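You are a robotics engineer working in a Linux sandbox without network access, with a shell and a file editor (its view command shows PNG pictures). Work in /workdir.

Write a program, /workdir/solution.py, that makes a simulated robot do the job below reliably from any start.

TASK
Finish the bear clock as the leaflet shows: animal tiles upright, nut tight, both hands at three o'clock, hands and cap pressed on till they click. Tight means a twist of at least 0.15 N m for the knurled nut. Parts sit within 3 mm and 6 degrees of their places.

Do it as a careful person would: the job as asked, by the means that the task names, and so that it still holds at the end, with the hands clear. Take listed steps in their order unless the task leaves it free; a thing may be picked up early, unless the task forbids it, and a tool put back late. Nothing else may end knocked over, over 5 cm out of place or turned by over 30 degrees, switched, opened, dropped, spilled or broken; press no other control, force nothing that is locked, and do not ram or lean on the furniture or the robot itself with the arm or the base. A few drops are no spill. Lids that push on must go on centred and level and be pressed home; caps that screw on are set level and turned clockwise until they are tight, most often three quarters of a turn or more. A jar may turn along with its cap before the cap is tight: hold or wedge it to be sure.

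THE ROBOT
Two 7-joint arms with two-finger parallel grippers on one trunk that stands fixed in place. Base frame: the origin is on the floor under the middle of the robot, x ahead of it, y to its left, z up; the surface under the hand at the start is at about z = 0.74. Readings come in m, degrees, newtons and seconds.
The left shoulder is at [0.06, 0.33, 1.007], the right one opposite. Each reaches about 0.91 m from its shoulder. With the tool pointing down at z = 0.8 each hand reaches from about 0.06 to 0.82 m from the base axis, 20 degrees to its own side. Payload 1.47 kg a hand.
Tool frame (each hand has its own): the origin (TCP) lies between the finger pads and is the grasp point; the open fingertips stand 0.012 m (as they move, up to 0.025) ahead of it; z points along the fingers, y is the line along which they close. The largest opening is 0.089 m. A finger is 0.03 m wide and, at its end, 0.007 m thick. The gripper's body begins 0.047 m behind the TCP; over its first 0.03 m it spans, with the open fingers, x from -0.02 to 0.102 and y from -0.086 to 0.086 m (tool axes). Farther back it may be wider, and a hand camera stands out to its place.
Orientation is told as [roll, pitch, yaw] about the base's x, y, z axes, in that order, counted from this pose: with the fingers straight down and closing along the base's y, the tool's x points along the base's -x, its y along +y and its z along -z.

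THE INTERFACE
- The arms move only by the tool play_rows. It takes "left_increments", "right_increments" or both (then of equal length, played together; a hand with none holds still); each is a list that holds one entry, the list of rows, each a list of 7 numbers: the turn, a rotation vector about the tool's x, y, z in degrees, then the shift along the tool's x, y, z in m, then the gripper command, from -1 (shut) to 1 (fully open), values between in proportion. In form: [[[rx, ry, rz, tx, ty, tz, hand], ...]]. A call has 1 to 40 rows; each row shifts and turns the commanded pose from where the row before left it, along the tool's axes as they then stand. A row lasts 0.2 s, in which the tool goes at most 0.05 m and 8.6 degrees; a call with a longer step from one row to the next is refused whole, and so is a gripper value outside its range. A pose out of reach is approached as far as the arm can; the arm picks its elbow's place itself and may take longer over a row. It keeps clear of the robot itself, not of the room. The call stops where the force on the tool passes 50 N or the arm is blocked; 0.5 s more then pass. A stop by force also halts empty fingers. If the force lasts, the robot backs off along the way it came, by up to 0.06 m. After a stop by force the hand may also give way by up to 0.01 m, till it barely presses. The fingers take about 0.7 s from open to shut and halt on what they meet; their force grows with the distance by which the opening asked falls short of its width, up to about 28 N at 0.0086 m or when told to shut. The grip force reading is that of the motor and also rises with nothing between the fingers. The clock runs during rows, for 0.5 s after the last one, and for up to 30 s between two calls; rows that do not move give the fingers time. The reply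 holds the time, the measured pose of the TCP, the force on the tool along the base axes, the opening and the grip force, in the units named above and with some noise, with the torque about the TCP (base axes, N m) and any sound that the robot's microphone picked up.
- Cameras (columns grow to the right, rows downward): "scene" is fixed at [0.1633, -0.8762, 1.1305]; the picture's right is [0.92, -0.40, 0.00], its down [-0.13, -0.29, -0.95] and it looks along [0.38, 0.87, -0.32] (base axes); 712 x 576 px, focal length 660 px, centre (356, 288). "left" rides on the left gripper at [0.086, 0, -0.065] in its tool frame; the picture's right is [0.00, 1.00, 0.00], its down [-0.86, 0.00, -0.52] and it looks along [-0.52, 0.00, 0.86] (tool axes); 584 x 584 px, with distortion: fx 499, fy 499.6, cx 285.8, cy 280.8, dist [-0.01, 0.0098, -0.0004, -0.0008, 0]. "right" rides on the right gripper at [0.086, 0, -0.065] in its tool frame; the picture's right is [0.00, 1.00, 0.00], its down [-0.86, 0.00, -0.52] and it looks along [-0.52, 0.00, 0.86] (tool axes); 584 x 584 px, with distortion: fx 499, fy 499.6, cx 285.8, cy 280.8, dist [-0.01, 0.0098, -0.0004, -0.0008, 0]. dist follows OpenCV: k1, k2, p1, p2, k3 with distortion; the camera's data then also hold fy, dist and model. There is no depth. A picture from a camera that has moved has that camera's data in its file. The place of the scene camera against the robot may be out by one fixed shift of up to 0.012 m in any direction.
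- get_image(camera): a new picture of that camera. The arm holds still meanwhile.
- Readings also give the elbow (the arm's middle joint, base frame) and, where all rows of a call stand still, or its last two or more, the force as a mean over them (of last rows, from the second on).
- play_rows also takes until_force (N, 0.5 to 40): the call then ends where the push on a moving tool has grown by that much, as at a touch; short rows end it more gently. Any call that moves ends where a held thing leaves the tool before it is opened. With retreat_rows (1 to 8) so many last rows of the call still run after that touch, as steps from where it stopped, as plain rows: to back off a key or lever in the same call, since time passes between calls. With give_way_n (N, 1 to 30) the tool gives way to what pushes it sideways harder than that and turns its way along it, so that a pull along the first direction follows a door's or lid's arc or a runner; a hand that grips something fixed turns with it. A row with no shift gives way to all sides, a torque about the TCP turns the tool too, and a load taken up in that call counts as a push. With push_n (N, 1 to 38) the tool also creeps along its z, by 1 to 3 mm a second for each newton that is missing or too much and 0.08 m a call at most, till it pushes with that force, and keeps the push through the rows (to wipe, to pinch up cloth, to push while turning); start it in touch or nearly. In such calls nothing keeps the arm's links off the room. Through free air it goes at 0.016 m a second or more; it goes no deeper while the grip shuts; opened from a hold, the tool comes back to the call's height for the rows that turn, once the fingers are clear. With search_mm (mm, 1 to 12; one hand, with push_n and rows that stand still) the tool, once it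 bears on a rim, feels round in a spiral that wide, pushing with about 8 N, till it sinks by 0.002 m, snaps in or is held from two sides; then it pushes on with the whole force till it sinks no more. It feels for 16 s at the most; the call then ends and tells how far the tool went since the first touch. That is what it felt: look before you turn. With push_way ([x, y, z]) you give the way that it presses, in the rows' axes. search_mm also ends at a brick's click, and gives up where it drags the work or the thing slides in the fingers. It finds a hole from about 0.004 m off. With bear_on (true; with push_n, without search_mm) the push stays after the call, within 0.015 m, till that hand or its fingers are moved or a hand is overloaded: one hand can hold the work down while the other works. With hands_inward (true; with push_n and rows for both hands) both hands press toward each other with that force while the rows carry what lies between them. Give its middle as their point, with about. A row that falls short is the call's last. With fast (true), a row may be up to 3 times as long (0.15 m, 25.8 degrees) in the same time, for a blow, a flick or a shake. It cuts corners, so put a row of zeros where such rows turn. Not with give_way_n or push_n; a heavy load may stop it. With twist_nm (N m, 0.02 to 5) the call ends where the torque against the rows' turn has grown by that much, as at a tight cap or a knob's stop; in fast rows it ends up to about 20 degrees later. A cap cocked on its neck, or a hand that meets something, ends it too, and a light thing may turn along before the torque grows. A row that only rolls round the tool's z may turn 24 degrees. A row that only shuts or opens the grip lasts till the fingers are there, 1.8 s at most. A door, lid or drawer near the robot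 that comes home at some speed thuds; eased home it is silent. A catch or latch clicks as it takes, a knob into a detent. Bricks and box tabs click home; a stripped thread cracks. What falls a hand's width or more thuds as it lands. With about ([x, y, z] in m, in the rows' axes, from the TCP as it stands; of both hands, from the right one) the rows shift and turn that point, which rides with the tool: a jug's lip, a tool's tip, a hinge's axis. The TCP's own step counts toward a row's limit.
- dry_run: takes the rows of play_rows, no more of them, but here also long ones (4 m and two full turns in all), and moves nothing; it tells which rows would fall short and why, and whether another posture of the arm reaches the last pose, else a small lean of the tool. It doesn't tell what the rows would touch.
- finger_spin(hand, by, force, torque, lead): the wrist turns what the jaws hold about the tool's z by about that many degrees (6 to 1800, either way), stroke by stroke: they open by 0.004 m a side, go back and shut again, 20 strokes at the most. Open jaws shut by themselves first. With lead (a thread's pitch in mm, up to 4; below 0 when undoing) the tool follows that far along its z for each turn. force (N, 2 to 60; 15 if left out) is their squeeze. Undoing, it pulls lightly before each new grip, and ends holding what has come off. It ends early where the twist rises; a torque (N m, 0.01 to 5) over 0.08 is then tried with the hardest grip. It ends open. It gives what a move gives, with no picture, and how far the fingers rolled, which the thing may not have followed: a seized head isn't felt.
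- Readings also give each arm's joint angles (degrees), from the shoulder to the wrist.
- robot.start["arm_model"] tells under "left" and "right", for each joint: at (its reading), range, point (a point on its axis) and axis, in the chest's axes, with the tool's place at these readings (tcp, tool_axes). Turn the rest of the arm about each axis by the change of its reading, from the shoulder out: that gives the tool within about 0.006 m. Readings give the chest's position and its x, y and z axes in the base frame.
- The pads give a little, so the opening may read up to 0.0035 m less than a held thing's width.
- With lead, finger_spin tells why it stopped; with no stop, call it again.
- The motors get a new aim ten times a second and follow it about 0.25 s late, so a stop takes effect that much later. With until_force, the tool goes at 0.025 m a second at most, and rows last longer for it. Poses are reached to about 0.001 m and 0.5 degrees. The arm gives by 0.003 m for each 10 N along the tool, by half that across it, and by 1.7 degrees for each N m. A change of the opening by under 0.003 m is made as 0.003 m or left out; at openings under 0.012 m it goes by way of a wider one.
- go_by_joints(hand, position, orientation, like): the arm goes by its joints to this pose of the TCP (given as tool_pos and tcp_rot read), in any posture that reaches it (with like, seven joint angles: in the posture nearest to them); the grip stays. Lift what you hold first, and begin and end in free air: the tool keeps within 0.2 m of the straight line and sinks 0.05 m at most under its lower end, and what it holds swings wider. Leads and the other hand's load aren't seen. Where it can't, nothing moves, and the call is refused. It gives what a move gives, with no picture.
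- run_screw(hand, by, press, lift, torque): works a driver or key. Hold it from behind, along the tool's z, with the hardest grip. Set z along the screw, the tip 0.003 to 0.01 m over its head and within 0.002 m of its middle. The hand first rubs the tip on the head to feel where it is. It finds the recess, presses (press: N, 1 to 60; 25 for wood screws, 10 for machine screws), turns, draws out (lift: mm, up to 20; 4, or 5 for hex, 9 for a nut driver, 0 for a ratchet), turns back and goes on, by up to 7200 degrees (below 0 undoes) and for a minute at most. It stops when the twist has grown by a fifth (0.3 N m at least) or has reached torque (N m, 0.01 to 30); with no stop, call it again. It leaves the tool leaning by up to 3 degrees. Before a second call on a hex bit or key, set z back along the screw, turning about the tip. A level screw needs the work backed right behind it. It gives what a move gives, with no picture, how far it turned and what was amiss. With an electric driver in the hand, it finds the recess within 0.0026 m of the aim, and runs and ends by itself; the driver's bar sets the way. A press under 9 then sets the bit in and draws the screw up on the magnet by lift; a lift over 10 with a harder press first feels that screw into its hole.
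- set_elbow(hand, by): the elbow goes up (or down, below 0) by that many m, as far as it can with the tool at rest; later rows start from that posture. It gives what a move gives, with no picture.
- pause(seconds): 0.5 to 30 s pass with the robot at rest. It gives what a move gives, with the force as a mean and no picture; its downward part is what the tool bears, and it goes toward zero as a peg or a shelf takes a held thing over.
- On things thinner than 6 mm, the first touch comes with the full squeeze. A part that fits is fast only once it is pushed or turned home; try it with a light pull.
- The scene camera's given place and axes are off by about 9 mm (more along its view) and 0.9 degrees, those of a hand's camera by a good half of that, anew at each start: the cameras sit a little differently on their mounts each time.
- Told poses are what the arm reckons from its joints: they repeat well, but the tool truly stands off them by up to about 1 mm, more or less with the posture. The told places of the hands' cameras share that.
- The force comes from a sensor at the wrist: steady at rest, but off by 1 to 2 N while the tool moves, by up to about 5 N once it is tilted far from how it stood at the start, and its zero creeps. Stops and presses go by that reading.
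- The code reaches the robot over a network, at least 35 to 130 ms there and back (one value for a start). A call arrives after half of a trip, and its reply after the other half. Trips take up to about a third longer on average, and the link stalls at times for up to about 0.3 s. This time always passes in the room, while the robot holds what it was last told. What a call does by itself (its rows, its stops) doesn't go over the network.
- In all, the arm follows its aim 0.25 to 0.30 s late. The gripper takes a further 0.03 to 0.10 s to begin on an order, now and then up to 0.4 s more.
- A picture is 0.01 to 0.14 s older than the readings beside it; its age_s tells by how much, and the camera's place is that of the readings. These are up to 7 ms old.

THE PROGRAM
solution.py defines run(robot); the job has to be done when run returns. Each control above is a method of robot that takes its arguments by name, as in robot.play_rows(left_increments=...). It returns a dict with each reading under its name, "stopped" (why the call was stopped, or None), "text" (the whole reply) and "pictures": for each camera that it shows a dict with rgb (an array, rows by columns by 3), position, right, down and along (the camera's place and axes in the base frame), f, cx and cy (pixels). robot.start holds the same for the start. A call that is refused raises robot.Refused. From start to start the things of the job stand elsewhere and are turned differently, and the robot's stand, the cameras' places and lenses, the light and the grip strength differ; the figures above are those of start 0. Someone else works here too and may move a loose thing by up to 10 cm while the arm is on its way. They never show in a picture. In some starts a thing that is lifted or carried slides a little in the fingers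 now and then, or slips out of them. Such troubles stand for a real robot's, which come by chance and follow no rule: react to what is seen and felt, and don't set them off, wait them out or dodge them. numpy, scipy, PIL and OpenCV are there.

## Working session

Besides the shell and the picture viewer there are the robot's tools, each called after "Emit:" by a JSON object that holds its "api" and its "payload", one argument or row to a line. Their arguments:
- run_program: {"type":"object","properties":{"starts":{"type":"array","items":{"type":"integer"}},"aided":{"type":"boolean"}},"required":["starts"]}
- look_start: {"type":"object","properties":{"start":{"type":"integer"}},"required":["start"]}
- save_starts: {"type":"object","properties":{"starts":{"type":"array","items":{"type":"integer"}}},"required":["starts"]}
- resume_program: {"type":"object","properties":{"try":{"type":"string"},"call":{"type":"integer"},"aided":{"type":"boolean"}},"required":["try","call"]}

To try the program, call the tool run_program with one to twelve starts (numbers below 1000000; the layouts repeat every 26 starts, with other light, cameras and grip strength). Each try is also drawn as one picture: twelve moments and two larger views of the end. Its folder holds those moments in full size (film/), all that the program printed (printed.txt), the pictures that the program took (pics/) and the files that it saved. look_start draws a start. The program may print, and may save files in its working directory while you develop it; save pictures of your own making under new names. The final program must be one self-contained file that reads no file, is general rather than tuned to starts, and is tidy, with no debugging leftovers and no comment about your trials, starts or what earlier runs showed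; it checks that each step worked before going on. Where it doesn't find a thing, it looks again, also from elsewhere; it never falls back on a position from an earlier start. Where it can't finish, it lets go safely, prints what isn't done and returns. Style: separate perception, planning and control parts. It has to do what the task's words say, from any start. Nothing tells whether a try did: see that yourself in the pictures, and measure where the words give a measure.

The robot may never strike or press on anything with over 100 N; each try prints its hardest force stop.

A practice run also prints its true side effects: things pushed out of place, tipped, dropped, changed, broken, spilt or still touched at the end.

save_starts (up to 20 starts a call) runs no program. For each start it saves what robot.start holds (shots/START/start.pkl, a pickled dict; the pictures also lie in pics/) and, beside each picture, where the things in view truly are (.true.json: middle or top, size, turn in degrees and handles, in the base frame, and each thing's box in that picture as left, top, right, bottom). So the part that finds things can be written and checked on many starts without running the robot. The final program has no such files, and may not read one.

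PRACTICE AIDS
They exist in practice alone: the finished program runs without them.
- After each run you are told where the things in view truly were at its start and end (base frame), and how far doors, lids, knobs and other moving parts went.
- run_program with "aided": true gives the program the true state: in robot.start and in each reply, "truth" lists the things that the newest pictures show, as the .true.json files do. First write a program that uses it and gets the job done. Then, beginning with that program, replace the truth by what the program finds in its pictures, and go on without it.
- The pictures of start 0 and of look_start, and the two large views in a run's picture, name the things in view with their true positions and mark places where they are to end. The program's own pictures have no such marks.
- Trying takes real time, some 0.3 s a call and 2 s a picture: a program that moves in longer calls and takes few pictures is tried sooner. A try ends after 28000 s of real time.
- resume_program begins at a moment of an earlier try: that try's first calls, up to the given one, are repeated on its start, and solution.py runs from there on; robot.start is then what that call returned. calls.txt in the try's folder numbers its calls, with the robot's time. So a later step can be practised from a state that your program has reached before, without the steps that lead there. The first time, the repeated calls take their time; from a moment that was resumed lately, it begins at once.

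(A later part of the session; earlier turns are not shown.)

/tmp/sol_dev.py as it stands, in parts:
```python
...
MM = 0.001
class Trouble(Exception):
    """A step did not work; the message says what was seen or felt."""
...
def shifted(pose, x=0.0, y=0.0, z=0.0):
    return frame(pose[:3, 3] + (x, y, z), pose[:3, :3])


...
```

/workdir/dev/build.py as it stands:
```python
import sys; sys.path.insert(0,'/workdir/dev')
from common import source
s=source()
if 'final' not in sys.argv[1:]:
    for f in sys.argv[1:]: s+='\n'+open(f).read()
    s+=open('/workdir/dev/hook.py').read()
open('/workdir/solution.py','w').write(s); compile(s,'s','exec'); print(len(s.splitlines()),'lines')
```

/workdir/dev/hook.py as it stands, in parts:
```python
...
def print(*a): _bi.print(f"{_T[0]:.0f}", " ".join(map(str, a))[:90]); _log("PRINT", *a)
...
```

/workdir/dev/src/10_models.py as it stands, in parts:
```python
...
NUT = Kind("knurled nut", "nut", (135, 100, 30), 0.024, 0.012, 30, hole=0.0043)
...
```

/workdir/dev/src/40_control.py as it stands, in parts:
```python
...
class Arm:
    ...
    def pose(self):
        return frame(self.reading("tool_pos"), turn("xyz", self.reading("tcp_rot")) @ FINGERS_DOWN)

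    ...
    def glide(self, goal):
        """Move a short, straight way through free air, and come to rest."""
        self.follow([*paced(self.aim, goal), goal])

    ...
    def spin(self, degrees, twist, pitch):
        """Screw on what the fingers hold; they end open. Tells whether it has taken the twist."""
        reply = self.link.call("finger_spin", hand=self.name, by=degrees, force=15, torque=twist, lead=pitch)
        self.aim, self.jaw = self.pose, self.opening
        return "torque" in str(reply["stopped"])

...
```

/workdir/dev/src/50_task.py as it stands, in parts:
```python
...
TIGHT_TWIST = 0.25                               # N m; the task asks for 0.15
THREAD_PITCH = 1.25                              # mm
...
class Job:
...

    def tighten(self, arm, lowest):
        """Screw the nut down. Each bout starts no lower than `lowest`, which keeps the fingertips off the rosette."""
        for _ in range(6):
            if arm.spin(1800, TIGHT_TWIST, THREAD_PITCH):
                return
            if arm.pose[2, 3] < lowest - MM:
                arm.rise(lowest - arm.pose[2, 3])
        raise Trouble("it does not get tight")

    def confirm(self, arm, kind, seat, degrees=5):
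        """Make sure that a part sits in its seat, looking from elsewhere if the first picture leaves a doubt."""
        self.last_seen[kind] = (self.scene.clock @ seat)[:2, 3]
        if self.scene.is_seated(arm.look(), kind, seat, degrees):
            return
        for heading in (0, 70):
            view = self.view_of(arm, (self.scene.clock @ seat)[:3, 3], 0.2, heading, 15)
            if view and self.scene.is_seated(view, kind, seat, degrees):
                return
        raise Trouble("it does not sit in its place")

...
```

Emit:
{"api": "resume_program", "payload": {
  "try": "036_start2004",
  "call": 62
}}

```text
start 2004: the program ran to its end; ended at 433 s after 0 calls; force stops 0; side effects: none; picture: runs/038_start2004/film.png
truly, at the start (base frame, m): cow hour tile middle [0.529, 0.294, 0.747], turned 18.0 degrees; flower tile middle [0.444, -0.19, 0.747], turned 18.0 degrees; flower tile middle [0.442, 0.325, 0.747], turned 88.0 degrees; hen hour tile middle [0.566, -0.139, 0.747], turned -123.0 degrees; flower tile middle [0.73, 0.313, 0.747], turned -104.0 degrees; piglet hour tile middle [0.633, -0.119, 0.747], turned -75.0 degrees; flower tile middle [0.659, 0.253, 0.747], turned -25.0 degrees; flower tile middle [0.565, -0.219, 0.747], turned 68.0 degrees; panda hour tile middle [0.6, 0.269, 0.747], turned 132.0 degrees; flower tile middle [0.698, -0.12, 0.747], turned -117.0 degrees; flower tile middle [0.659, 0.314, 0.747], turned -100.0 degrees; flower tile middle [0.666, -0.22, 0.747], turned -122.0 degrees; rosette middle [0.641, 0.395, 0.744], turned 48.0 degrees; knurled nut middle [0.679, 0.482, 0.746], turned -145.0 degrees; short clock hand middle [0.489, -0.261, 0.745], turned -137.0 degrees; long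 clock hand middle [0.828, -0.255, 0.745], turned -55.0 degrees
truly, at the end (base frame, m): cow hour tile middle [0.529, 0.294, 0.747], turned 18.0 degrees; flower tile middle [0.442, 0.325, 0.747], turned 88.0 degrees; flower tile middle [0.73, 0.313, 0.747], turned -104.0 degrees; flower tile middle [0.659, 0.253, 0.747], turned -25.0 degrees; flower tile middle [0.565, -0.219, 0.747], turned 68.0 degrees; panda hour tile middle [0.6, 0.269, 0.747], turned 132.0 degrees; flower tile middle [0.698, -0.12, 0.747], turned -117.0 degrees; flower tile middle [0.659, 0.314, 0.747], turned -100.0 degrees; flower tile middle [0.666, -0.22, 0.747], turned -122.0 degrees; rosette middle [0.63, 0.061, 0.774], turned -1.0 degrees; knurled nut middle [0.629, 0.061, 0.785], turned -71.0 degrees; long clock hand middle [0.828, -0.255, 0.745], turned -55.0 degrees; bear clock face middle [0.632, 0.061, 0.779], turned -91.0 degrees; leaflet middle [0.916, 0.031, 0.873], turned -86.0 degrees
stopped: None
t: 433.2
left_tool_pos: [0.6297, 0.0608, 0.8281]
left_tcp_rot: [0.6, -0.1, 88.1]
left_force: [-0.1, -0.1, -0.2]
left_mean force: [-0.28, -0.04, 0.29]
left_moment: [0.03, -0.02, -0.02]
left_width: 0.0128
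left_finger_force: 0.0
left_joint angles: [11.5, 41.2, 18.6, 83.3, -14.1, 58.3, -58.7]
left_elbow: [0.2828, 0.268, 1.1951]
right_tool_pos: [0.3201, -0.3398, 1.0299]
right_tcp_rot: [-0.1, -0.1, -179.9]
right_force: [-0.7, 0.0, 0.5]
right_mean force: [-0.64, -0.21, 0.16]
right_moment: [-0.03, -0.1, -0.02]
right_width: 0.0889
right_finger_force: 0.1
right_joint angles: [-2.0, -44.0, -0.2, 143.1, -0.1, 81.0, -2.2]
right_elbow: [-0.106, -0.325, 1.2542]
chest position: [-0.0001, 0.0, 1.0071]
chest axes: [[1.0, 0.0, 0.0], [0.0, 1.0, 0.0], [0.0, 0.0, 1.0]]
fingers rolled: 609.0
strokes: 8
```

Emit:
{"api": "resume_program", "payload": {
  "try": "036_start2004",
  "call": 84
}}

```text
start 2004: the program ran to its end; ended at 482 s after 0 calls; force stops 0; side effects: none; picture: runs/039_start2004/film.png
truly, at the start (base frame, m): cow hour tile middle [0.529, 0.294, 0.747], turned 18.0 degrees; flower tile middle [0.444, -0.19, 0.747], turned 18.0 degrees; flower tile middle [0.442, 0.325, 0.747], turned 88.0 degrees; hen hour tile middle [0.566, -0.139, 0.747], turned -123.0 degrees; flower tile middle [0.73, 0.313, 0.747], turned -104.0 degrees; piglet hour tile middle [0.633, -0.119, 0.747], turned -75.0 degrees; flower tile middle [0.659, 0.253, 0.747], turned -25.0 degrees; flower tile middle [0.565, -0.219, 0.747], turned 68.0 degrees; panda hour tile middle [0.6, 0.269, 0.747], turned 132.0 degrees; flower tile middle [0.698, -0.12, 0.747], turned -117.0 degrees; flower tile middle [0.659, 0.314, 0.747], turned -100.0 degrees; flower tile middle [0.666, -0.22, 0.747], turned -122.0 degrees; rosette middle [0.641, 0.395, 0.744], turned 48.0 degrees; knurled nut middle [0.679, 0.482, 0.746], turned -145.0 degrees; short clock hand middle [0.489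, -0.261, 0.745], turned -137.0 degrees; long clock hand middle [0.828, -0.255, 0.745], turned -55.0 degrees
truly, at the end (base frame, m): cow hour tile middle [0.529, 0.294, 0.747], turned 18.0 degrees; flower tile middle [0.442, 0.325, 0.747], turned 88.0 degrees; flower tile middle [0.659, 0.253, 0.747], turned -25.0 degrees; flower tile middle [0.565, -0.219, 0.747], turned 68.0 degrees; panda hour tile middle [0.6, 0.269, 0.747], turned 132.0 degrees; flower tile middle [0.698, -0.12, 0.747], turned -117.0 degrees; flower tile middle [0.659, 0.314, 0.747], turned -100.0 degrees; flower tile middle [0.666, -0.22, 0.747], turned -122.0 degrees; rosette middle [0.63, 0.061, 0.774], turned -1.0 degrees; knurled nut middle [0.629, 0.061, 0.785], turned 153.0 degrees; long clock hand middle [0.828, -0.255, 0.745], turned -55.0 degrees; bear clock face middle [0.632, 0.061, 0.779], turned -91.0 degrees; leaflet middle [0.916, 0.031, 0.873], turned -86.0 degrees
stopped: the twist at the wrist rose to the torque asked for
t: 481.7
left_tool_pos: [0.6297, 0.0612, 0.8077]
left_tcp_rot: [0.0, 0.1, 130.1]
left_force: [-0.2, -0.4, 0.2]
left_mean force: [-0.36, -0.29, 0.14]
left_moment: [0.08, -0.03, -0.01]
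left_width: 0.0352
left_finger_force: 0.0
left_joint angles: [13.8, 41.9, 15.1, 85.2, -12.3, 54.4, -17.6]
left_elbow: [0.2828, 0.261, 1.1911]
right_tool_pos: [0.3201, -0.3398, 1.0299]
right_tcp_rot: [-0.1, -0.1, -179.9]
right_force: [-0.6, -0.2, -0.2]
right_mean force: [-0.32, -0.09, -0.15]
right_moment: [0.0, -0.08, -0.02]
right_width: 0.0889
right_finger_force: 0.1
right_joint angles: [-2.0, -44.0, -0.2, 143.1, -0.1, 81.0, -2.2]
right_elbow: [-0.106, -0.325, 1.2542]
chest position: [-0.0001, 0.0, 1.0071]
chest axes: [[1.0, 0.0, 0.0], [0.0, 1.0, 0.0], [0.0, 0.0, 1.0]]
fingers rolled: 146.0
strokes: 3
stopped: the twist at the wrist rose to the torque asked for
```

```bash
cd /workdir && cp dev/final_2.py solution.py && md5sum solution.py
```

```text
9dda5deb2951d08b4d2eeb1b66871eab  solution.py
```

```bash
cd /workdir && cat > solution.py <<'E'
def run(robot):
    s = robot.start
    print("stopped:", s["stopped"])
    print("\n".join(l for l in s["text"].splitlines() if not l.startswith(("right", "chest", "left_joint", "left_elbow"))))
E
```

```text
(no output)
```

Emit:
{"api": "resume_program", "payload": {
  "try": "036_start2004",
  "call": 56
}}

```text
start 2004: the program ran to its end; ended at 99 s after 0 calls; force stops 0; side effects: bc nut is still touched; picture: runs/040_start2004/film.png
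truly, at the start (base frame, m): cow hour tile middle [0.529, 0.294, 0.747], turned 18.0 degrees; flower tile middle [0.444, -0.19, 0.747], turned 18.0 degrees; flower tile middle [0.442, 0.325, 0.747], turned 88.0 degrees; hen hour tile middle [0.566, -0.139, 0.747], turned -123.0 degrees; flower tile middle [0.73, 0.313, 0.747], turned -104.0 degrees; piglet hour tile middle [0.633, -0.119, 0.747], turned -75.0 degrees; flower tile middle [0.659, 0.253, 0.747], turned -25.0 degrees; flower tile middle [0.565, -0.219, 0.747], turned 68.0 degrees; panda hour tile middle [0.6, 0.269, 0.747], turned 132.0 degrees; flower tile middle [0.698, -0.12, 0.747], turned -117.0 degrees; flower tile middle [0.659, 0.314, 0.747], turned -100.0 degrees; flower tile middle [0.666, -0.22, 0.747], turned -122.0 degrees; rosette middle [0.641, 0.395, 0.744], turned 48.0 degrees; knurled nut middle [0.679, 0.482, 0.746], turned -145.0 degrees; short clock hand middle [0.489, -0.261, 0.745], turned -137.0 degrees; long clock hand middle [0.828, -0.255, 0.745], turned -55.0 degrees
truly, at the end (base frame, m): cow hour tile middle [0.529, 0.294, 0.747], turned 18.0 degrees; flower tile middle [0.442, 0.325, 0.747], turned 88.0 degrees; flower tile middle [0.73, 0.313, 0.747], turned -104.0 degrees; flower tile middle [0.659, 0.253, 0.747], turned -25.0 degrees; flower tile middle [0.565, -0.219, 0.747], turned 68.0 degrees; panda hour tile middle [0.6, 0.269, 0.747], turned 132.0 degrees; flower tile middle [0.698, -0.12, 0.747], turned -117.0 degrees; flower tile middle [0.659, 0.314, 0.747], turned -100.0 degrees; flower tile middle [0.666, -0.22, 0.747], turned -122.0 degrees; rosette middle [0.633, 0.058, 0.774], turned 0.0 degrees; knurled nut middle [0.633, 0.058, 0.79], turned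 -180.0 degrees; long clock hand middle [0.828, -0.255, 0.745], turned -55.0 degrees; centre cap middle [0.807, 0.425, 0.746], turned 63.0 degrees; bear clock face middle [0.636, 0.058, 0.779], turned -90.0 degrees; leaflet middle [0.916, 0.031, 0.873], turned -86.0 degrees
stopped: stopped in row 21 (left hand): the force on the tool changed by as much as was asked; the commanded pose now lies on the row's line, as far along as the tool got
t: 98.6
left_tool_pos: [0.6332, 0.0581, 0.812]
left_tcp_rot: [-0.1, 0.1, -134.5]
left_force: [-0.3, 0.1, 0.4]
left_moment: [0.01, -0.03, 0.01]
left_width: 0.0249
left_finger_force: 28.4
left joints allow a turn about the tool's z of: [270.0, -120.0]
stopped in row 21 (left hand): the force on the tool changed by as much as was asked; the commanded pose now lies on the row's line, as far along as the tool got
```

Emit:
{"api": "resume_program", "payload": {
  "try": "036_start2004",
  "call": 57
}}

```text
start 2004: the program ran to its end; ended at 161 s after 0 calls; force stops 0; side effects: none; picture: runs/041_start2004/film.png
truly, at the start (base frame, m): cow hour tile middle [0.529, 0.294, 0.747], turned 18.0 degrees; flower tile middle [0.444, -0.19, 0.747], turned 18.0 degrees; flower tile middle [0.442, 0.325, 0.747], turned 88.0 degrees; hen hour tile middle [0.566, -0.139, 0.747], turned -123.0 degrees; flower tile middle [0.73, 0.313, 0.747], turned -104.0 degrees; piglet hour tile middle [0.633, -0.119, 0.747], turned -75.0 degrees; flower tile middle [0.659, 0.253, 0.747], turned -25.0 degrees; flower tile middle [0.565, -0.219, 0.747], turned 68.0 degrees; panda hour tile middle [0.6, 0.269, 0.747], turned 132.0 degrees; flower tile middle [0.698, -0.12, 0.747], turned -117.0 degrees; flower tile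 middle [0.659, 0.314, 0.747], turned -100.0 degrees; flower tile middle [0.666, -0.22, 0.747], turned -122.0 degrees; rosette middle [0.641, 0.395, 0.744], turned 48.0 degrees; knurled nut middle [0.679, 0.482, 0.746], turned -145.0 degrees; short clock hand middle [0.489, -0.261, 0.745], turned -137.0 degrees; long clock hand middle [0.828, -0.255, 0.745], turned -55.0 degrees
truly, at the end (base frame, m): cow hour tile middle [0.529, 0.294, 0.747], turned 18.0 degrees; flower tile middle [0.442, 0.325, 0.747], turned 88.0 degrees; hen hour tile middle [0.566, -0.139, 0.747], turned -123.0 degrees; flower tile middle [0.73, 0.313, 0.747], turned -104.0 degrees; piglet hour tile middle [0.633, -0.119, 0.747], turned -75.0 degrees; flower tile middle [0.659, 0.253, 0.747], turned -25.0 degrees; flower tile middle [0.565, -0.219, 0.747], turned 68.0 degrees; panda hour tile middle [0.6, 0.269, 0.747], turned 132.0 degrees; flower tile middle [0.698, -0.12, 0.747], turned -117.0 degrees; flower tile middle [0.659, 0.314, 0.747], turned -100.0 degrees; flower tile middle [0.666, -0.22, 0.747], turned -122.0 degrees; rosette middle [0.633, 0.058, 0.774], turned 0.0 degrees; knurled nut middle [0.633, 0.058, 0.787], turned 110.0 degrees; long clock hand middle [0.828, -0.255, 0.745], turned -55.0 degrees; bear clock face middle [0.636, 0.058, 0.779], turned -90.0 degrees; leaflet middle [0.916, 0.031, 0.873], turned -86.0 degrees
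stopped: None
t: 160.9
left_tool_pos: [0.6336, 0.0582, 0.8123]
left_tcp_rot: [-0.8, -0.3, -24.3]
left_force: [-0.3, -0.3, -0.2]
left_mean force: [-0.46, 0.06, -0.06]
left_moment: [0.04, -0.04, 0.0]
left_width: 0.0376
left_finger_force: 0.0
fingers rolled: 1150.0
strokes: 7
```

Emit:
{"api": "resume_program", "payload": {
  "try": "036_start2004",
  "call": 58
}}

```text
start 2004: the program ran to its end; ended at 220 s after 0 calls; force stops 0; side effects: none; picture: runs/042_start2004/film.png
truly, at the start (base frame, m): cow hour tile middle [0.529, 0.294, 0.747], turned 18.0 degrees; flower tile middle [0.444, -0.19, 0.747], turned 18.0 degrees; flower tile middle [0.442, 0.325, 0.747], turned 88.0 degrees; hen hour tile middle [0.566, -0.139, 0.747], turned -123.0 degrees; flower tile middle [0.73, 0.313, 0.747], turned -104.0 degrees; piglet hour tile middle [0.633, -0.119, 0.747], turned -75.0 degrees; flower tile middle [0.659, 0.253, 0.747], turned -25.0 degrees; flower tile middle [0.565, -0.219, 0.747], turned 68.0 degrees; panda hour tile middle [0.6, 0.269, 0.747], turned 132.0 degrees; flower tile middle [0.698, -0.12, 0.747], turned -117.0 degrees; flower tile middle [0.659, 0.314, 0.747], turned -100.0 degrees; flower tile middle [0.666, -0.22, 0.747], turned -122.0 degrees; rosette middle [0.641, 0.395, 0.744], turned 48.0 degrees; knurled nut middle [0.679, 0.482, 0.746], turned -145.0 degrees; short clock hand middle [0.489, -0.261, 0.745], turned -137.0 degrees; long clock hand middle [0.828, -0.255, 0.745], turned -55.0 degrees
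truly, at the end (base frame, m): cow hour tile middle [0.529, 0.294, 0.747], turned 18.0 degrees; flower tile middle [0.442, 0.325, 0.747], turned 88.0 degrees; hen hour tile middle [0.566, -0.139, 0.747], turned -123.0 degrees; flower tile middle [0.73, 0.313, 0.747], turned -104.0 degrees; piglet hour tile middle [0.633, -0.119, 0.747], turned -75.0 degrees; flower tile middle [0.659, 0.253, 0.747], turned -25.0 degrees; flower tile middle [0.565, -0.219, 0.747], turned 68.0 degrees; panda hour tile middle [0.6, 0.269, 0.747], turned 132.0 degrees; flower tile middle [0.698, -0.12, 0.747], turned -117.0 degrees; flower tile middle [0.659, 0.314, 0.747], turned -100.0 degrees; flower tile middle [0.666, -0.22, 0.747], turned -122.0 degrees; rosette middle [0.633, 0.058, 0.774], turned 0.0 degrees; knurled nut middle [0.633, 0.059, 0.785], turned -70.0 degrees; long clock hand middle [0.828, -0.255, 0.745], turned -55.0 degrees; bear clock face middle [0.636, 0.059, 0.779], turned -90.0 degrees; leaflet middle [0.916, 0.031, 0.873], turned -86.0 degrees
stopped: None
t: 219.7
left_tool_pos: [0.6324, 0.0581, 0.8131]
left_tcp_rot: [-0.8, -0.2, -24.8]
left_force: [-0.3, 0.1, 0.1]
left_mean force: [-0.21, 0.04, -0.02]
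left_moment: [0.0, -0.04, 0.0]
left_width: 0.0376
left_finger_force: 0.0
fingers rolled: 900.0
strokes: 6
```

```bash
cd /workdir && cp dev/final_2.py solution.py && cat dev/src/40_control.py; cat dev/hook.py; ls runs | grep -c . ; grep -h -i "spin" runs/025_*/log.txt | head -60
```

```text
# ======================================================================================
# Control: one arm
# ======================================================================================

FINGERS_DOWN = np.diag([-1.0, 1.0, -1.0])        # the tool's axes when roll, pitch and yaw read zero
MOST_ROWS = 40
ARM_GIVE = 0.0007                                # m that the aim runs ahead of the tool for each newton of push


class Link:
    """The robot and its latest readings."""

    def __init__(self, robot):
        self.robot = robot
        self.readings = robot.start
        self.clicked = False                     # whether a click has been heard since this was last cleared

    def call(self, control, **arguments):
        try:
            self.readings = getattr(self.robot, control)(**arguments)
        except self.robot.Refused as refusal:
            raise Trouble(f"{control} was refused: {refusal}") from refusal
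        self.clicked |= any(sound in str(self.readings.get("heard")) for sound in ("snap", "click"))
        return self.readings

    def picture(self, camera):
        return self.robot.get_image(camera=camera)["pictures"][camera]


class Arm:
    """One arm with its gripper and camera. `aim` is the pose that its rows have commanded so far."""

    def __init__(self, link, name):
        self.link, self.name = link, name
        start = link.robot.start
        side = 1 if name == "left" else -1
        chest = frame(start["chest position"], np.transpose(start["chest axes"]))
        self.chain = Kinematics(start["arm_model"][name], chest)
        self.rest, self.keep_out = rest_pose(side), rest_space(-side)
        self.mount = np.eye(4)
        self.aim = self.pose
        self.jaw = self.opening
        self.load = None                         # a sighting, in the tool's frame, of what the fingers hold

    def reading(self, name):
        return np.array(self.link.readings[f"{self.name}_{name}"], float)

    @property
    def pose(self):
        return frame(self.reading("tool_pos"), turn("xyz", self.reading("tcp_rot")) @ FINGERS_DOWN)

    @property
    def opening(self):
        return float(self.reading("width"))

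    def look(self):
        return View(self.link.picture(self.name), self.mount, self.pose, self.opening)

    def play(self, poses, **options):
        """Run through the poses, one per row. Tells why the rows ended early, or None."""
        grip = float(np.clip(2 * self.jaw / FULL_OPENING - 1, -1, 1))
        for first in range(0, len(poses), MOST_ROWS):
            path = [self.aim, *poses[first:first + MOST_ROWS]]
            steps = [inverse(a) @ b for a, b in zip(path, path[1:])]
            rows = [[*np.round(Rotation.from_matrix(step[:3, :3]).as_rotvec(degrees=True), 5).tolist(),
                     *np.round(step[:3, 3], 7).tolist(), grip] for step in steps]
            stopped = self.link.call("play_rows", **{f"{self.name}_increments": [rows]}, **options)["stopped"]
            self.aim = self.pose if stopped else path[-1]
            if stopped and "left the tool" in stopped and self.load:
                raise Trouble("it slipped out of the fingers")
            if stopped:
                return stopped
        return None

    def follow(self, poses):
        """Run through poses in free air."""
        goal = poses[-1]
        stopped = self.play(poses)
        if stopped and "left the tool" in stopped:                       # empty fingers have lifted off something
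            stopped = self.play([*paced(self.aim, goal), goal])
        if stopped:
            raise Trouble(f"the {self.name} arm stopped on its way: {stopped}")
        astray = np.linalg.norm(self.pose[:3, 3] - goal[:3, 3]) > 0.002 or angle_between(self.pose, goal) > 1.2
        self.aim = between(goal, self.pose, 1.0 if astray else 0.2)

    def glide(self, goal):
        """Move a short, straight way through free air, and come to rest."""
        self.follow([*paced(self.aim, goal), goal])

    def rise(self, height):
        self.glide(shifted(self.aim, z=height))

    def lower(self, goal, force, stride=0.002):
        """Go to the goal until something pushes back. Tells how far above the goal the tool has stayed."""
        if self.play(paced(self.aim, goal, stride, 2.0), until_force=force):
            self.aim = shifted(goal, z=self.pose[2, 3] - goal[2, 3])
        return self.pose[2, 3] - goal[2, 3]

    def push(self, force, **search):
        """Push straight down, and then take the push off again."""
        if not self.play([self.aim] * 5, push_n=force, push_way=(-self.aim[2, :3]).tolist(), **search):
            slack = shifted(self.aim, z=self.pose[2, 3] - self.aim[2, 3])
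            self.aim = shifted(slack, z=-ARM_GIVE * force)
            self.play([slack])

    def spin(self, degrees, twist, pitch):
        """Screw on what the fingers hold; they end open. Tells whether it has taken the twist."""
        reply = self.link.call("finger_spin", hand=self.name, by=degrees, force=15, torque=twist, lead=pitch)
        self.aim, self.jaw = self.pose, self.opening
        return "torque" in str(reply["stopped"])

    def set_jaw(self, opening):
        if abs(opening - self.jaw) > MM:
            self.jaw = opening
            self.play([self.aim])

    def swing(self, posture):
        """Go by the joints to a posture."""
        pose = self.chain.forward(np.array([posture]))[0][0]
        angles = Rotation.from_matrix(pose[:3, :3] @ FINGERS_DOWN).as_euler("xyz", degrees=True)
        stopped = self.link.call("go_by_joints", hand=self.name, position=pose[:3, 3].tolist(),
                                 orientation=angles.tolist(), like=np.asarray(posture).tolist())["stopped"]
        self.aim = self.pose if stopped else pose
        if stopped:
            raise Trouble(f"the {self.name} arm stopped on its way: {stopped}")

    def go_to_rest(self):
        """From any posture: bring the elbow upright, away from the walls, and then draw the hand back."""
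        roll = np.clip(self.reading("joint angles")[6], -150, 150)
        for posture in self.chain.inverse(np.array([self.pose, self.rest]))[0]:
            self.swing([*posture[:6], roll])




# ---- dev hook ----
import pickle as _pk, time as _tm, traceback as _tb, builtins as _bi
_LOG = open("log.txt", "w", buffering=1)
_EV = []
_T = [0.0]
np.set_printoptions(precision=2, suppress=True, linewidth=250)
def _log(*a): _bi.print(f"{_T[0]:6.1f}", *a, file=_LOG)
def print(*a): _bi.print(f"{_T[0]:.0f}", " ".join(map(str, a))[:90]); _log("PRINT", *a)
def _d(a, b):
    e = inverse(a) @ b
    return np.r_[e[:3, 3] * 1e3, Rotation.from_matrix(e[:3, :3]).as_rotvec(degrees=True)]
_call = Link.call
_N = [0]
def _c(self, control, **k):
    r = _call(self, control, **k); _T[0] = r["t"]; _N[0] += 1
    h = k.get("hand") or ("left" if "left_increments" in k else "right")
    n = len(k[h + "_increments"][0]) if control == "play_rows" else ""
    o = {a: b for a, b in k.items() if "increments" not in a and a not in ("hand", "position", "orientation", "like", "push_way")}
    x = {a: b for a, b in r.items() if not a.startswith(("left", "right", "chest", "stopped")) and a not in ("t", "text", "truth", "pictures")}
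    _log(f"#{_N[0]}", h[0], control[:6], n, o or "", np.array(r[h + "_tool_pos"]) * 1e3, "F", r[h + "_force"], "Mz", r[h + "_moment"][2], "w", r[h + "_width"], "J", np.round(r[h + "_joint angles"]).astype(int), x or "", (r["stopped"] or "")[:300].replace("the force on the tool changed by as much as was asked; the commanded pose now lies on the row's line, as far al", "TOUCH")[:200])
    return r
Link.call = _c
_pic = Link.picture
def _p(self, camera):
    _N[0] += 1
    return _pic(self, camera)
Link.picture = _p
_look = Arm.look
def _l(self):
    pic = self.link.picture(self.name)
    v = View(pic, self.mount, self.pose, self.opening); v.n = len(_EV)
    pic = dict(pic); pic["rgb"] = cv2.imencode(".png", np.asarray(pic["rgb"]))[1]
    _EV.append(dict(pic=pic, arm=self.name, mount=self.mount, tool=self.pose, opening=self.opening, call=_N[0], fits=[],
                    clock=_JOB[0].scene.clock, leaflet=_JOB[0].scene.leaflet, done=[(s.kind.name, s.seat) for s in _JOB[0].scene.done]))
    _log(f"#{_N[0]} picture {v.n}", self.name, "pose-aim", _d(self.aim, self.pose))
    return v
Arm.look = _l
def _wrap(name, show):
    f = globals()[name]
    def g(*a, **k):
        t = _tm.process_time(); r = f(*a, **k); show(r, _tm.process_time() - t, *a, **k); return r
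    globals()[name] = g
def _rec(v, *x): _EV[v.n]["fits"].append(x)
def _sp(r, t, v, *a, **k):
    _log("   parts", f"{t:.1f}s", [f"{s.kind.name[:5]} {s.pose[0,3]*1e3:.1f} {s.pose[1,3]*1e3:.1f} {yaw_of(s.pose):.0f} q{s.quality:.2f}" for s in r])
    for s in r: _rec(v, "part", s.kind.name, s.pose, s.quality)
_wrap("find_parts", _sp)
def _sh(r, t, v, kind, held, *a, **k):
    _log("   held", kind.name, _d(held, r.pose), f"q{r.quality:.2f} {t:.1f}s"); _rec(v, "held", kind.name, v.tool @ r.pose, r.quality, held)
_wrap("fit_held", _sh)
def _sc(r, t, v, guess, *a, **k):
    _log("   clock", None if r is None else _d(guess, r)); _rec(v, "clock", None, r, 0, guess)
_wrap("fit_clock", _sc)
_wrap("calibrate", lambda r, t, *a: _log("   calib", _d(np.eye(4), r[0]), r[1][:3, 3] * 1e3, round(yaw_of(r[1]), 2), "err", round(r[2] * 1e3, 2)))
_wrap("find_leaflet", lambda r, t, *a: _log("   leaflet", None if r is None else (r[:2, 3] * 1e3, round(yaw_of(r))), f"{t:.1f}s"))
_sus = Scene.suspect
def _su(self, v, kind, near):
    t = _tm.process_time(); r = _sus(self, v, kind, near)
    _log("   suspect", kind.name, r and (middle_of(r) * 1e3, round(lean_of(r.pose)), round(r.quality, 2)), f"{_tm.process_time() - t:.1f}s")
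    if r: _rec(v, "part", kind.name, r.pose, r.quality)
    return r
Scene.suspect = _su
_ns = Scene.note_stray
def _n(self, views, s):
    _ns(self, views, s)
    r = self.loose[-1]
    if r.kind is s.kind:
        for v in views: _rec(v, "part", r.kind.name, r.pose, r.quality)
Scene.note_stray = _n
_wrap("plan_carry", lambda r, t, *a: r or _log("   BY JOINTS"))
def _ss(r, t, arms, scene, step):
    p = r[0]
    _log("PLAN", step.kind.name, r[1], p and (p.arm.name, p.part.pose[:2, 3] * 1e3, "tilt", round(np.degrees(np.arcsin(p.grasp[2, 0]))), "cost", round(p.cost, 2)), f"{t:.1f}s")
_wrap("plan_step", _ss)
_bf = best_fit
_LAST = []
def best_fit(*a, **k):
    r = _bf(*a, **k); _LAST[:] = [r]; return r
_is = Scene.is_seated
def _iss(self, v, kind, seat, degrees):
    _LAST.clear(); r = _is(self, v, kind, seat, degrees)
    if _LAST:
        _rec(v, "part", kind.name, _LAST[0].pose, _LAST[0].quality)
        _log("   SEATED", r, kind.name, _d(self.clock @ seat, _LAST[0].pose), round(_LAST[0].quality, 2))
    return r
Scene.is_seated = _iss
_ht = Scene.has_turned
def _htt(self, v, kind, seat):
    r = _ht(self, v, kind, seat); p = _LAST[0]; _rec(v, "part", kind.name, p.pose, p.quality)
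    _log("   TURNED", r, kind.name, _d(self.clock @ seat, p.pose), round(p.quality, 2), round(share_in_sight(v, p), 2), "heading", round(wrap(yaw_of(p.pose) - yaw_of(v.tool) - 180))); return r
Scene.has_turned = _htt
_sk = Job.sink
def _snk(self, arm, kind, goal):
    r = _sk(self, arm, kind, goal); _log("   SUNK", r, kind.name, _d(goal, arm.pose)); return r
Job.sink = _snk
_JOB = []
_init = Job.__init__
def _i(self, robot): _JOB.append(self); _init(self, robot)
Job.__init__ = _i
_run = run
def run(robot):
    try:
        _run(robot)
    except Exception:
        _log(_tb.format_exc()); _bi.print(_tb.format_exc()[-150:])
    _pk.dump(dict(ev=_EV, mounts={a.name: a.mount for a in _JOB[0].arms}), open("ev.pkl", "wb"))
    _bi.print("sim time", _T[0], "calls", _N[0])
152
```

```bash
cd /workdir && for d in runs/022_* runs/025_*; do echo "== $d"; grep -h "SUNK.*nut" $d/log.txt; grep -h " finger " $d/log.txt | sed -e "s/{'by[^}]*}//" -e 's/J \[[^]]*\]//' | cut -c1-220; done | head -150; grep -n "GRIP_HEIGHT\b" dev/src/*.py | head; grep -n "^NUT\|^ROSETTE\|^GRIP_HEIGHT" -A2 dev/src/*.py
```

```text
== runs/022_start52
 162.0 #57 l finger   [633.2   8.5 809.7] F [-0.5, 0.0, -0.3] Mz 0.02 w 0.0351  {'fingers rolled': 1070.0, 'strokes': 7} 
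 230.6 #58 l finger   [633.8   9.4 808.3] F [-0.4, 0.1, -0.5] Mz 0.03 w 0.0351  {'fingers rolled': 1080.0, 'strokes': 7} 
 251.6 #60 l finger   [633.5   9.5 809.8] F [-0.3, -0.1, 0.0] Mz 0.02 w 0.0351  {'fingers rolled': 10.0, 'strokes': 2} the twist at the wrist rose to the torque asked for
== runs/022_start53
 164.8 #58 l finger   [583.3 108.2 809.6] F [0.3, 0.3, 0.2] Mz 0.0 w 0.0352  {'fingers rolled': 1160.0, 'strokes': 7} 
 240.1 #59 l finger   [582.8 109.2 807.3] F [0.4, 0.1, -0.1] Mz -0.01 w 0.0356  {'fingers rolled': 1019.0, 'strokes': 8} the twist at the wrist rose to the torque asked for
== runs/022_start54
 156.3 #57 l finger   [633.6  58.8 809.1] F [-0.3, 0.0, -0.2] Mz 0.0 w 0.0353  {'fingers rolled': 1000.0, 'strokes': 7} 
 224.8 #58 l finger   [633.3  59.  806.5] F [-0.4, 0.1, -0.2] Mz 0.0 w 0.0353  {'fingers rolled': 1080.0, 'strokes': 7} 
 248.1 #60 l finger   [633.7  58.8 809.6] F [-0.1, 0.0, -0.2] Mz -0.01 w 0.0353  {'fingers rolled': 85.0, 'strokes': 3} the twist at the wrist rose to the torque asked for
== runs/022_start55
 162.3 #58 l finger   [631.9 -40.7 813.1] F [0.2, 0.1, -0.3] Mz 0.01 w 0.0352  {'fingers rolled': 1010.0, 'strokes': 7} 
 231.6 #59 l finger   [633.6 -40.8 812.2] F [0.1, 0.0, 0.1] Mz 0.01 w 0.0352  {'fingers rolled': 1080.0, 'strokes': 7} 
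 253.2 #60 l finger   [632.9 -40.1 811.6] F [0.2, -0.2, -0.2] Mz 0.02 w 0.0352  {'fingers rolled': 85.0, 'strokes': 3} the twist at the wrist rose to the torque asked for
== runs/022_start56
 163.5 #58 l finger   [683.4 107.6 809.3] F [-0.3, -0.2, -0.8] Mz -0.01 w 0.0352  {'fingers rolled': 1170.0, 'strokes': 7} 
 238.6 #59 l finger   [682.8 106.5 807.9] F [-0.1, 0.0, -1.0] Mz 0.01 w 0.0352  {'fingers rolled': 1017.0, 'strokes': 8} the twist at the wrist rose to the torque asked for
== runs/022_start57
 162.7 #57 l finger   [682.5  56.6 808.4] F [0.1, -0.2, 0.0] Mz 0.0 w 0.0382  {'fingers rolled': 1170.0, 'strokes': 7} 
 222.6 #59 l finger   [681.6  57.2 807.9] F [-0.1, -0.2, 0.2] Mz 0.0 w 0.0382  {'fingers rolled': 900.0, 'strokes': 6} 
 248.0 #61 l finger   [681.9  57.1 808.9] F [-0.2, -0.1, -0.1] Mz 0.0 w 0.0371  {'fingers rolled': 121.0, 'strokes': 3} the twist at the wrist rose to the torque asked for
== runs/022_start58
 158.0 #58 l finger   [682.6 108.  808.9] F [0.2, 0.2, -0.3] Mz 0.01 w 0.0351  {'fingers rolled': 1020.0, 'strokes': 7} 
 226.4 #59 l finger   [683.  108.2 807.1] F [0.0, 0.0, -0.2] Mz 0.01 w 0.0351  {'fingers rolled': 1080.0, 'strokes': 7} 
 249.2 #61 l finger   [682.6 108.7 808.8] F [0.2, -0.1, -0.1] Mz 0.01 w 0.0351  {'fingers rolled': 85.0, 'strokes': 3} the twist at the wrist rose to the torque asked for
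== runs/022_start59
 203.2 #79 r finger   [681.8 -42.9 810.9] F [-0.2, -0.1, -0.4] Mz 0.0 w 0.0379  {'fingers rolled': 1060.0, 'strokes': 7} 
 262.9 #80 r finger   [682.8 -41.8 810.3] F [-0.1, 0.1, -0.2] Mz 0.0 w 0.0379  {'fingers rolled': 900.0, 'strokes': 6} 
 296.9 #81 r finger   [682.2 -42.7 809.6] F [-0.1, -0.2, -0.5] Mz 0.0 w 0.0372  {'fingers rolled': 220.0, 'strokes': 4} the twist at the wrist rose to the torque asked for
== runs/022_start60
 258.9 #108 l finger   [683.5  58.6 809.2] F [0.1, 0.3, 0.7] Mz 0.01 w 0.038  {'fingers rolled': 1170.0, 'strokes': 7} 
 320.2 #109 l finger   [683.5  58.9 807.4] F [0.1, -0.1, 0.2] Mz 0.01 w 0.038  {'fingers rolled': 900.0, 'strokes': 6} 
 346.1 #111 l finger   [682.8  57.9 809. ] F [0.5, 0.3, 0.8] Mz 0.01 w 0.0377  {'fingers rolled': 122.0, 'strokes': 3} the twist at the wrist rose to the torque asked for
== runs/022_start61
 173.6 #58 l finger   [633.1 -42.  810.4] F [0.0, -0.2, -0.2] Mz -0.01 w 0.0353  {'fingers rolled': 1160.0, 'strokes': 7} 
 249.0 #59 l finger   [632.6 -40.7 808.7] F [-0.3, 0.1, -0.4] Mz -0.01 w 0.0353  {'fingers rolled': 1018.0, 'strokes': 8} the twist at the wrist rose to the torque asked for
== runs/022_start62
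 175.3 #58 l finger   [633.1  58.5 807.7] F [0.0, 0.2, -0.1] Mz 0.0 w 0.0352  {'fingers rolled': 1180.0, 'strokes': 8} 
 252.7 #60 l finger   [632.9  58.4 808.7] F [0.1, 0.4, -0.3] Mz 0.0 w 0.0352  {'fingers rolled': 1002.0, 'strokes': 8} the twist at the wrist rose to the torque asked for
== runs/022_start63
 165.4 #58 l finger   [583.5  58.8 809.7] F [-0.2, -0.1, -0.6] Mz -0.01 w 0.0352  {'fingers rolled': 980.0, 'strokes': 6} 
 236.4 #59 l finger   [582.5  59.  807.2] F [-0.1, 0.2, -0.3] Mz -0.01 w 0.0352  {'fingers rolled': 1080.0, 'strokes': 7} 
 261.6 #61 l finger   [582.8  58.4 809. ] F [0.1, 0.0, -0.7] Mz -0.01 w 0.0352  {'fingers rolled': 121.0, 'strokes': 3} the twist at the wrist rose to the torque asked for
== runs/025_start64
 102.8    SUNK True knurled nut [-0.27 -0.14 -4.74  0.05  0.01 -0.11]
 163.9 #58 l finger   [633.   58.3 810.3] F [-0.1, 0.2, 0.0] Mz -0.01 w 0.0352  {'fingers rolled': 1150.0, 'strokes': 7} 
 239.8 #59 l finger   [633.   59.4 809.8] F [-0.1, -0.3, -0.2] Mz 0.0 w 0.0352  {'fingers rolled': 1044.0, 'strokes': 8} the twist at the wrist rose to the torque asked for
== runs/025_start65
 187.0    SUNK True knurled nut [-0.11  0.39 -4.7   0.05 -0.05  0.21]
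 257.4 #98 r finger   [680.2 -94.2 808.8] F [-0.3, 0.0, -0.1] Mz -0.01 w 0.0353  {'fingers rolled': 1160.0, 'strokes': 7} 
 334.0 #99 r finger   [680.6 -92.8 806.1] F [-0.2, 0.2, 0.0] Mz 0.0 w 0.0353  {'fingers rolled': 1018.0, 'strokes': 8} the twist at the wrist rose to the torque asked for
== runs/025_start66
 104.6    SUNK True knurled nut [-0.07  0.07 -4.86 -0.   -0.15  0.15]
 165.9 #58 l finger   [632.7 -41.6 809.8] F [0.2, -0.5, 0.0] Mz 0.0 w 0.0363  {'fingers rolled': 1120.0, 'strokes': 7} 
 242.5 #59 l finger   [633.2 -41.6 807.6] F [-0.5, -0.3, 0.0] Mz 0.01 w 0.0353  {'fingers rolled': 1043.0, 'strokes': 8} the twist at the wrist rose to the torque asked for
== runs/025_start67
 133.8    SUNK True knurled nut [ 0.47 -0.35 -4.71 -0.04  0.04 -0.05]
 194.4 #75 l finger   [631.9  58.9 809.7] F [0.0, 0.1, -0.2] Mz 0.0 w 0.0353  {'fingers rolled': 1180.0, 'strokes': 7} 
 270.1 #76 l finger   [632.   59.1 807.4] F [0.0, -0.1, -0.2] Mz 0.02 w 0.0353  {'fingers rolled': 994.0, 'strokes': 8} the twist at the wrist rose to the torque asked for
== runs/025_start68
 102.0    SUNK True knurled nut [ 0.01  0.26 -4.97  0.02 -0.   -0.16]
 162.5 #57 l finger   [582.3  57.9 811. ] F [0.1, 0.0, 0.0] Mz 0.01 w 0.0381  {'fingers rolled': 1010.0, 'strokes': 7} 
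 223.0 #58 l finger   [582.   58.2 809.3] F [0.2, 0.1, 0.1] Mz 0.01 w 0.0381  {'fingers rolled': 900.0, 'strokes': 6} 
 258.3 #59 l finger   [581.9  57.4 809.1] F [0.3, 0.0, 0.1] Mz 0.0 w 0.0372  {'fingers rolled': 272.0, 'strokes': 4} the twist at the wrist rose to the torque asked for
== runs/025_start69
 103.7    SUNK True knurled nut [-0.22 -0.09 -5.2   0.01  0.03 -0.18]
 164.3 #58 l finger   [632.6 -41.8 811.2] F [-0.2, -0.1, -0.1] Mz -0.01 w 0.038  {'fingers rolled': 970.0, 'strokes': 6} 
 223.8 #59 l finger   [632.5 -42.1 811.5] F [0.1, -0.2, -0.5] Mz 0.0 w 0.0377  {'fingers rolled': 900.0, 'strokes': 6} 
 259.5 #60 l finger   [631.9 -42.5 810.9] F [0.4, 0.1, -0.6] Mz -0.01 w 0.0371  {'fingers rolled': 324.0, 'strokes': 4} the twist at the wrist rose to the torque asked for
== runs/025_start70
 102.8    SUNK True knurled nut [ 0.12 -0.06 -4.47  0.05  0.12  0.14]
 164.9 #58 l finger   [633.3 -41.6 809.2] F [-0.5, -0.1, -0.3] Mz 0.0 w 0.0352  {'fingers rolled': 1170.0, 'strokes': 7} 
 241.3 #59 l finger   [633.7 -40.9 807.5] F [0.1, -0.5, -0.4] Mz 0.01 w 0.0352  {'fingers rolled': 1017.0, 'strokes': 8} the twist at the wrist rose to the torque asked for
== runs/025_start71
 158.4    SUNK True knurled nut [-0.18 -0.04 -4.77  0.01  0.11 -0.12]
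 219.4 #96 r finger   [683.8 -91.7 808.8] F [0.1, 0.2, 0.2] Mz 0.0 w 0.0352  {'fingers rolled': 1140.0, 'strokes': 7} 
 296.5 #98 r finger   [683.3 -92.5 806.6] F [0.2, 0.1, -0.1] Mz 0.0 w 0.0352  {'fingers rolled': 1033.0, 'strokes': 8} the twist at the wrist rose to the torque asked for
== runs/025_start72
 103.3    SUNK True knurled nut [ 0.1   0.19 -4.61 -0.16 -0.04 -0.07]
 172.6 #58 l finger   [631.8 -41.3 809.9] F [-0.1, 0.3, -0.1] Mz -0.01 w 0.0353  {'fingers rolled': 1150.0, 'strokes': 7} 
 248.4 #59 l finger   [632.9 -40.6 809. ] F [-0.3, 0.4, -0.2] Mz 0.0 w 0.0353  {'fingers rolled': 1018.0, 'strokes': 8} the twist at the wrist rose to the torque asked for
== runs/025_start73
 102.4    SUNK True knurled nut [ 0.14  0.07 -4.64  0.   -0.03  0.28]
 163.4 #58 l finger   [633.2   8.2 809.6] F [-0.3, 0.0, -0.4] Mz 0.0 w 0.0363  {'fingers rolled': 1090.0, 'strokes': 7} 
 234.1 #59 l finger   [633.    9.  807.5] F [-0.2, 0.1, 0.1] Mz 0.0 w 0.0352  {'fingers rolled': 1080.0, 'strokes': 7} 
 254.4 #61 l finger   [633.4   8.8 809.6] F [-0.3, 0.1, -0.1] Mz 0.01 w 0.0352  {'fingers rolled': 1.0, 'strokes': 2} the twist at the wrist rose to the torque asked for
== runs/025_start74
 102.2    SUNK True knurled nut [ 0.18 -0.41 -4.7  -0.14 -0.04 -0.07]
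 164.3 #57 l finger   [683.5   7.7 806.7] F [0.3, 0.4, -0.2] Mz 0.01 w 0.0353  {'fingers rolled': 1170.0, 'strokes': 7} 
 242.9 #59 l finger   [683.1   7.8 806.3] F [0.4, 0.0, -0.2] Mz 0.0 w 0.0353  {'fingers rolled': 1015.0, 'strokes': 8} the twist at the wrist rose to the torque asked for
== runs/025_start75
 175.7    SUNK True knurled nut [-0.08  0.19 -5.05  0.12  0.11  0.12]
 235.7 #97 r finger   [683.1 -42.3 809.4] F [0.0, 0.0, -0.1] Mz 0.0 w 0.0353  {'fingers rolled': 1090.0, 'strokes': 7} 
 319.4 #98 r finger   [683.1 -42.4 808.6] F [0.1, -0.3, -0.7] Mz 0.0 w 0.0357  {'fingers rolled': 1043.0, 'strokes': 9} the twist at the wrist rose to the torque asked for
dev/src/30_planning.py:181:GRIP_HEIGHT = {                                  # of the fingertips over a part's foot
dev/src/30_planning.py:271:    return plan_transfer(arms, scene, part, targets, *grasp_choices(kind, tilts, GRIP_HEIGHT[kind.shape]))
dev/src/30_planning.py:289:    tip_height = min(GRIP_HEIGHT[kind.shape], 0.0038) if lies_on_table(part.pose) else GRIP_HEIGHT[kind.shape] + 0.001
dev/src/50_task.py:250:        top = shifted(tool, z=kind.height - GRIP_HEIGHT[kind.shape])
dev/src/10_models.py:97:ROSETTE = Kind("rosette", "rosette", (225, 152, 178), 0.040, 0.009, 45, hole=0.0047)
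dev/src/10_models.py:98:NUT = Kind("knurled nut", "nut", (135, 100, 30), 0.024, 0.012, 30, hole=0.0043)
dev/src/10_models.py-99-SHORT_HAND = Kind("short hand", "hand", (45, 65, 135), 0.016, 0.010, 360, hole=0.0032, blade=0.050)
dev/src/10_models.py-100-LONG_HAND = Kind("long hand", "hand", (170, 45, 48), 0.016, 0.010, 360, hole=0.0024, blade=0.074)
--
dev/src/10_models.py:102:NUT_BOSS = 0.0087                                # radius of the collar under the knurl
dev/src/10_models.py-103-TILES = (HEN, COW, PIGLET, PANDA, PINK, YELLOW, BLUE, GREEN)
dev/src/10_models.py-104-FITTINGS = (ROSETTE, LONG_HAND, SHORT_HAND, NUT, CAP)
--
dev/src/30_planning.py:181:GRIP_HEIGHT = {                                  # of the fingertips over a part's foot
dev/src/30_planning.py-182-    "tile": 0.0058, "rosette": 0.0025, "nut": 0.003, "hand": 0.0038, "cap": 0.003}
dev/src/30_planning.py-183-ANY_TILT = (0, 10, 20, 27, 33, 38, 42, 46, 52, -10, -20)
```

```bash
cd /workdir && cp -r dev/src dev/src_bak7 && python - <<'E'
p='dev/src/50_task.py'
s=open(p).read()
old=s[s.index("    def tighten(self, arm, lowest):"):s.index("    def confirm(self, arm, kind, seat, degrees=5):")]
new='''    def tighten(self, arm, height):
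        """Screw the nut down. Between bouts the tool goes back to `height`, where the fingertips are on the knurl."""
        for _ in range(6):
            tight = arm.spin(1800, TIGHT_TWIST, THREAD_PITCH)
            if arm.opening < NUT.width:
                raise Trouble("the fingers have come off it")
            if tight:
                return
            if abs(arm.pose[2, 3] - height) > MM:
                arm.glide(shifted(arm.aim, z=height - arm.pose[2, 3]))
        raise Trouble("it does not get tight")

'''
s=s.replace(old,new)
open(p,'w').write(s)
E
echo 'LEAFLET_STEPS = LEAFLET_STEPS[:2]' > dev/x6.py && python dev/build.py dev/x6.py
```

```text
2062 lines
```

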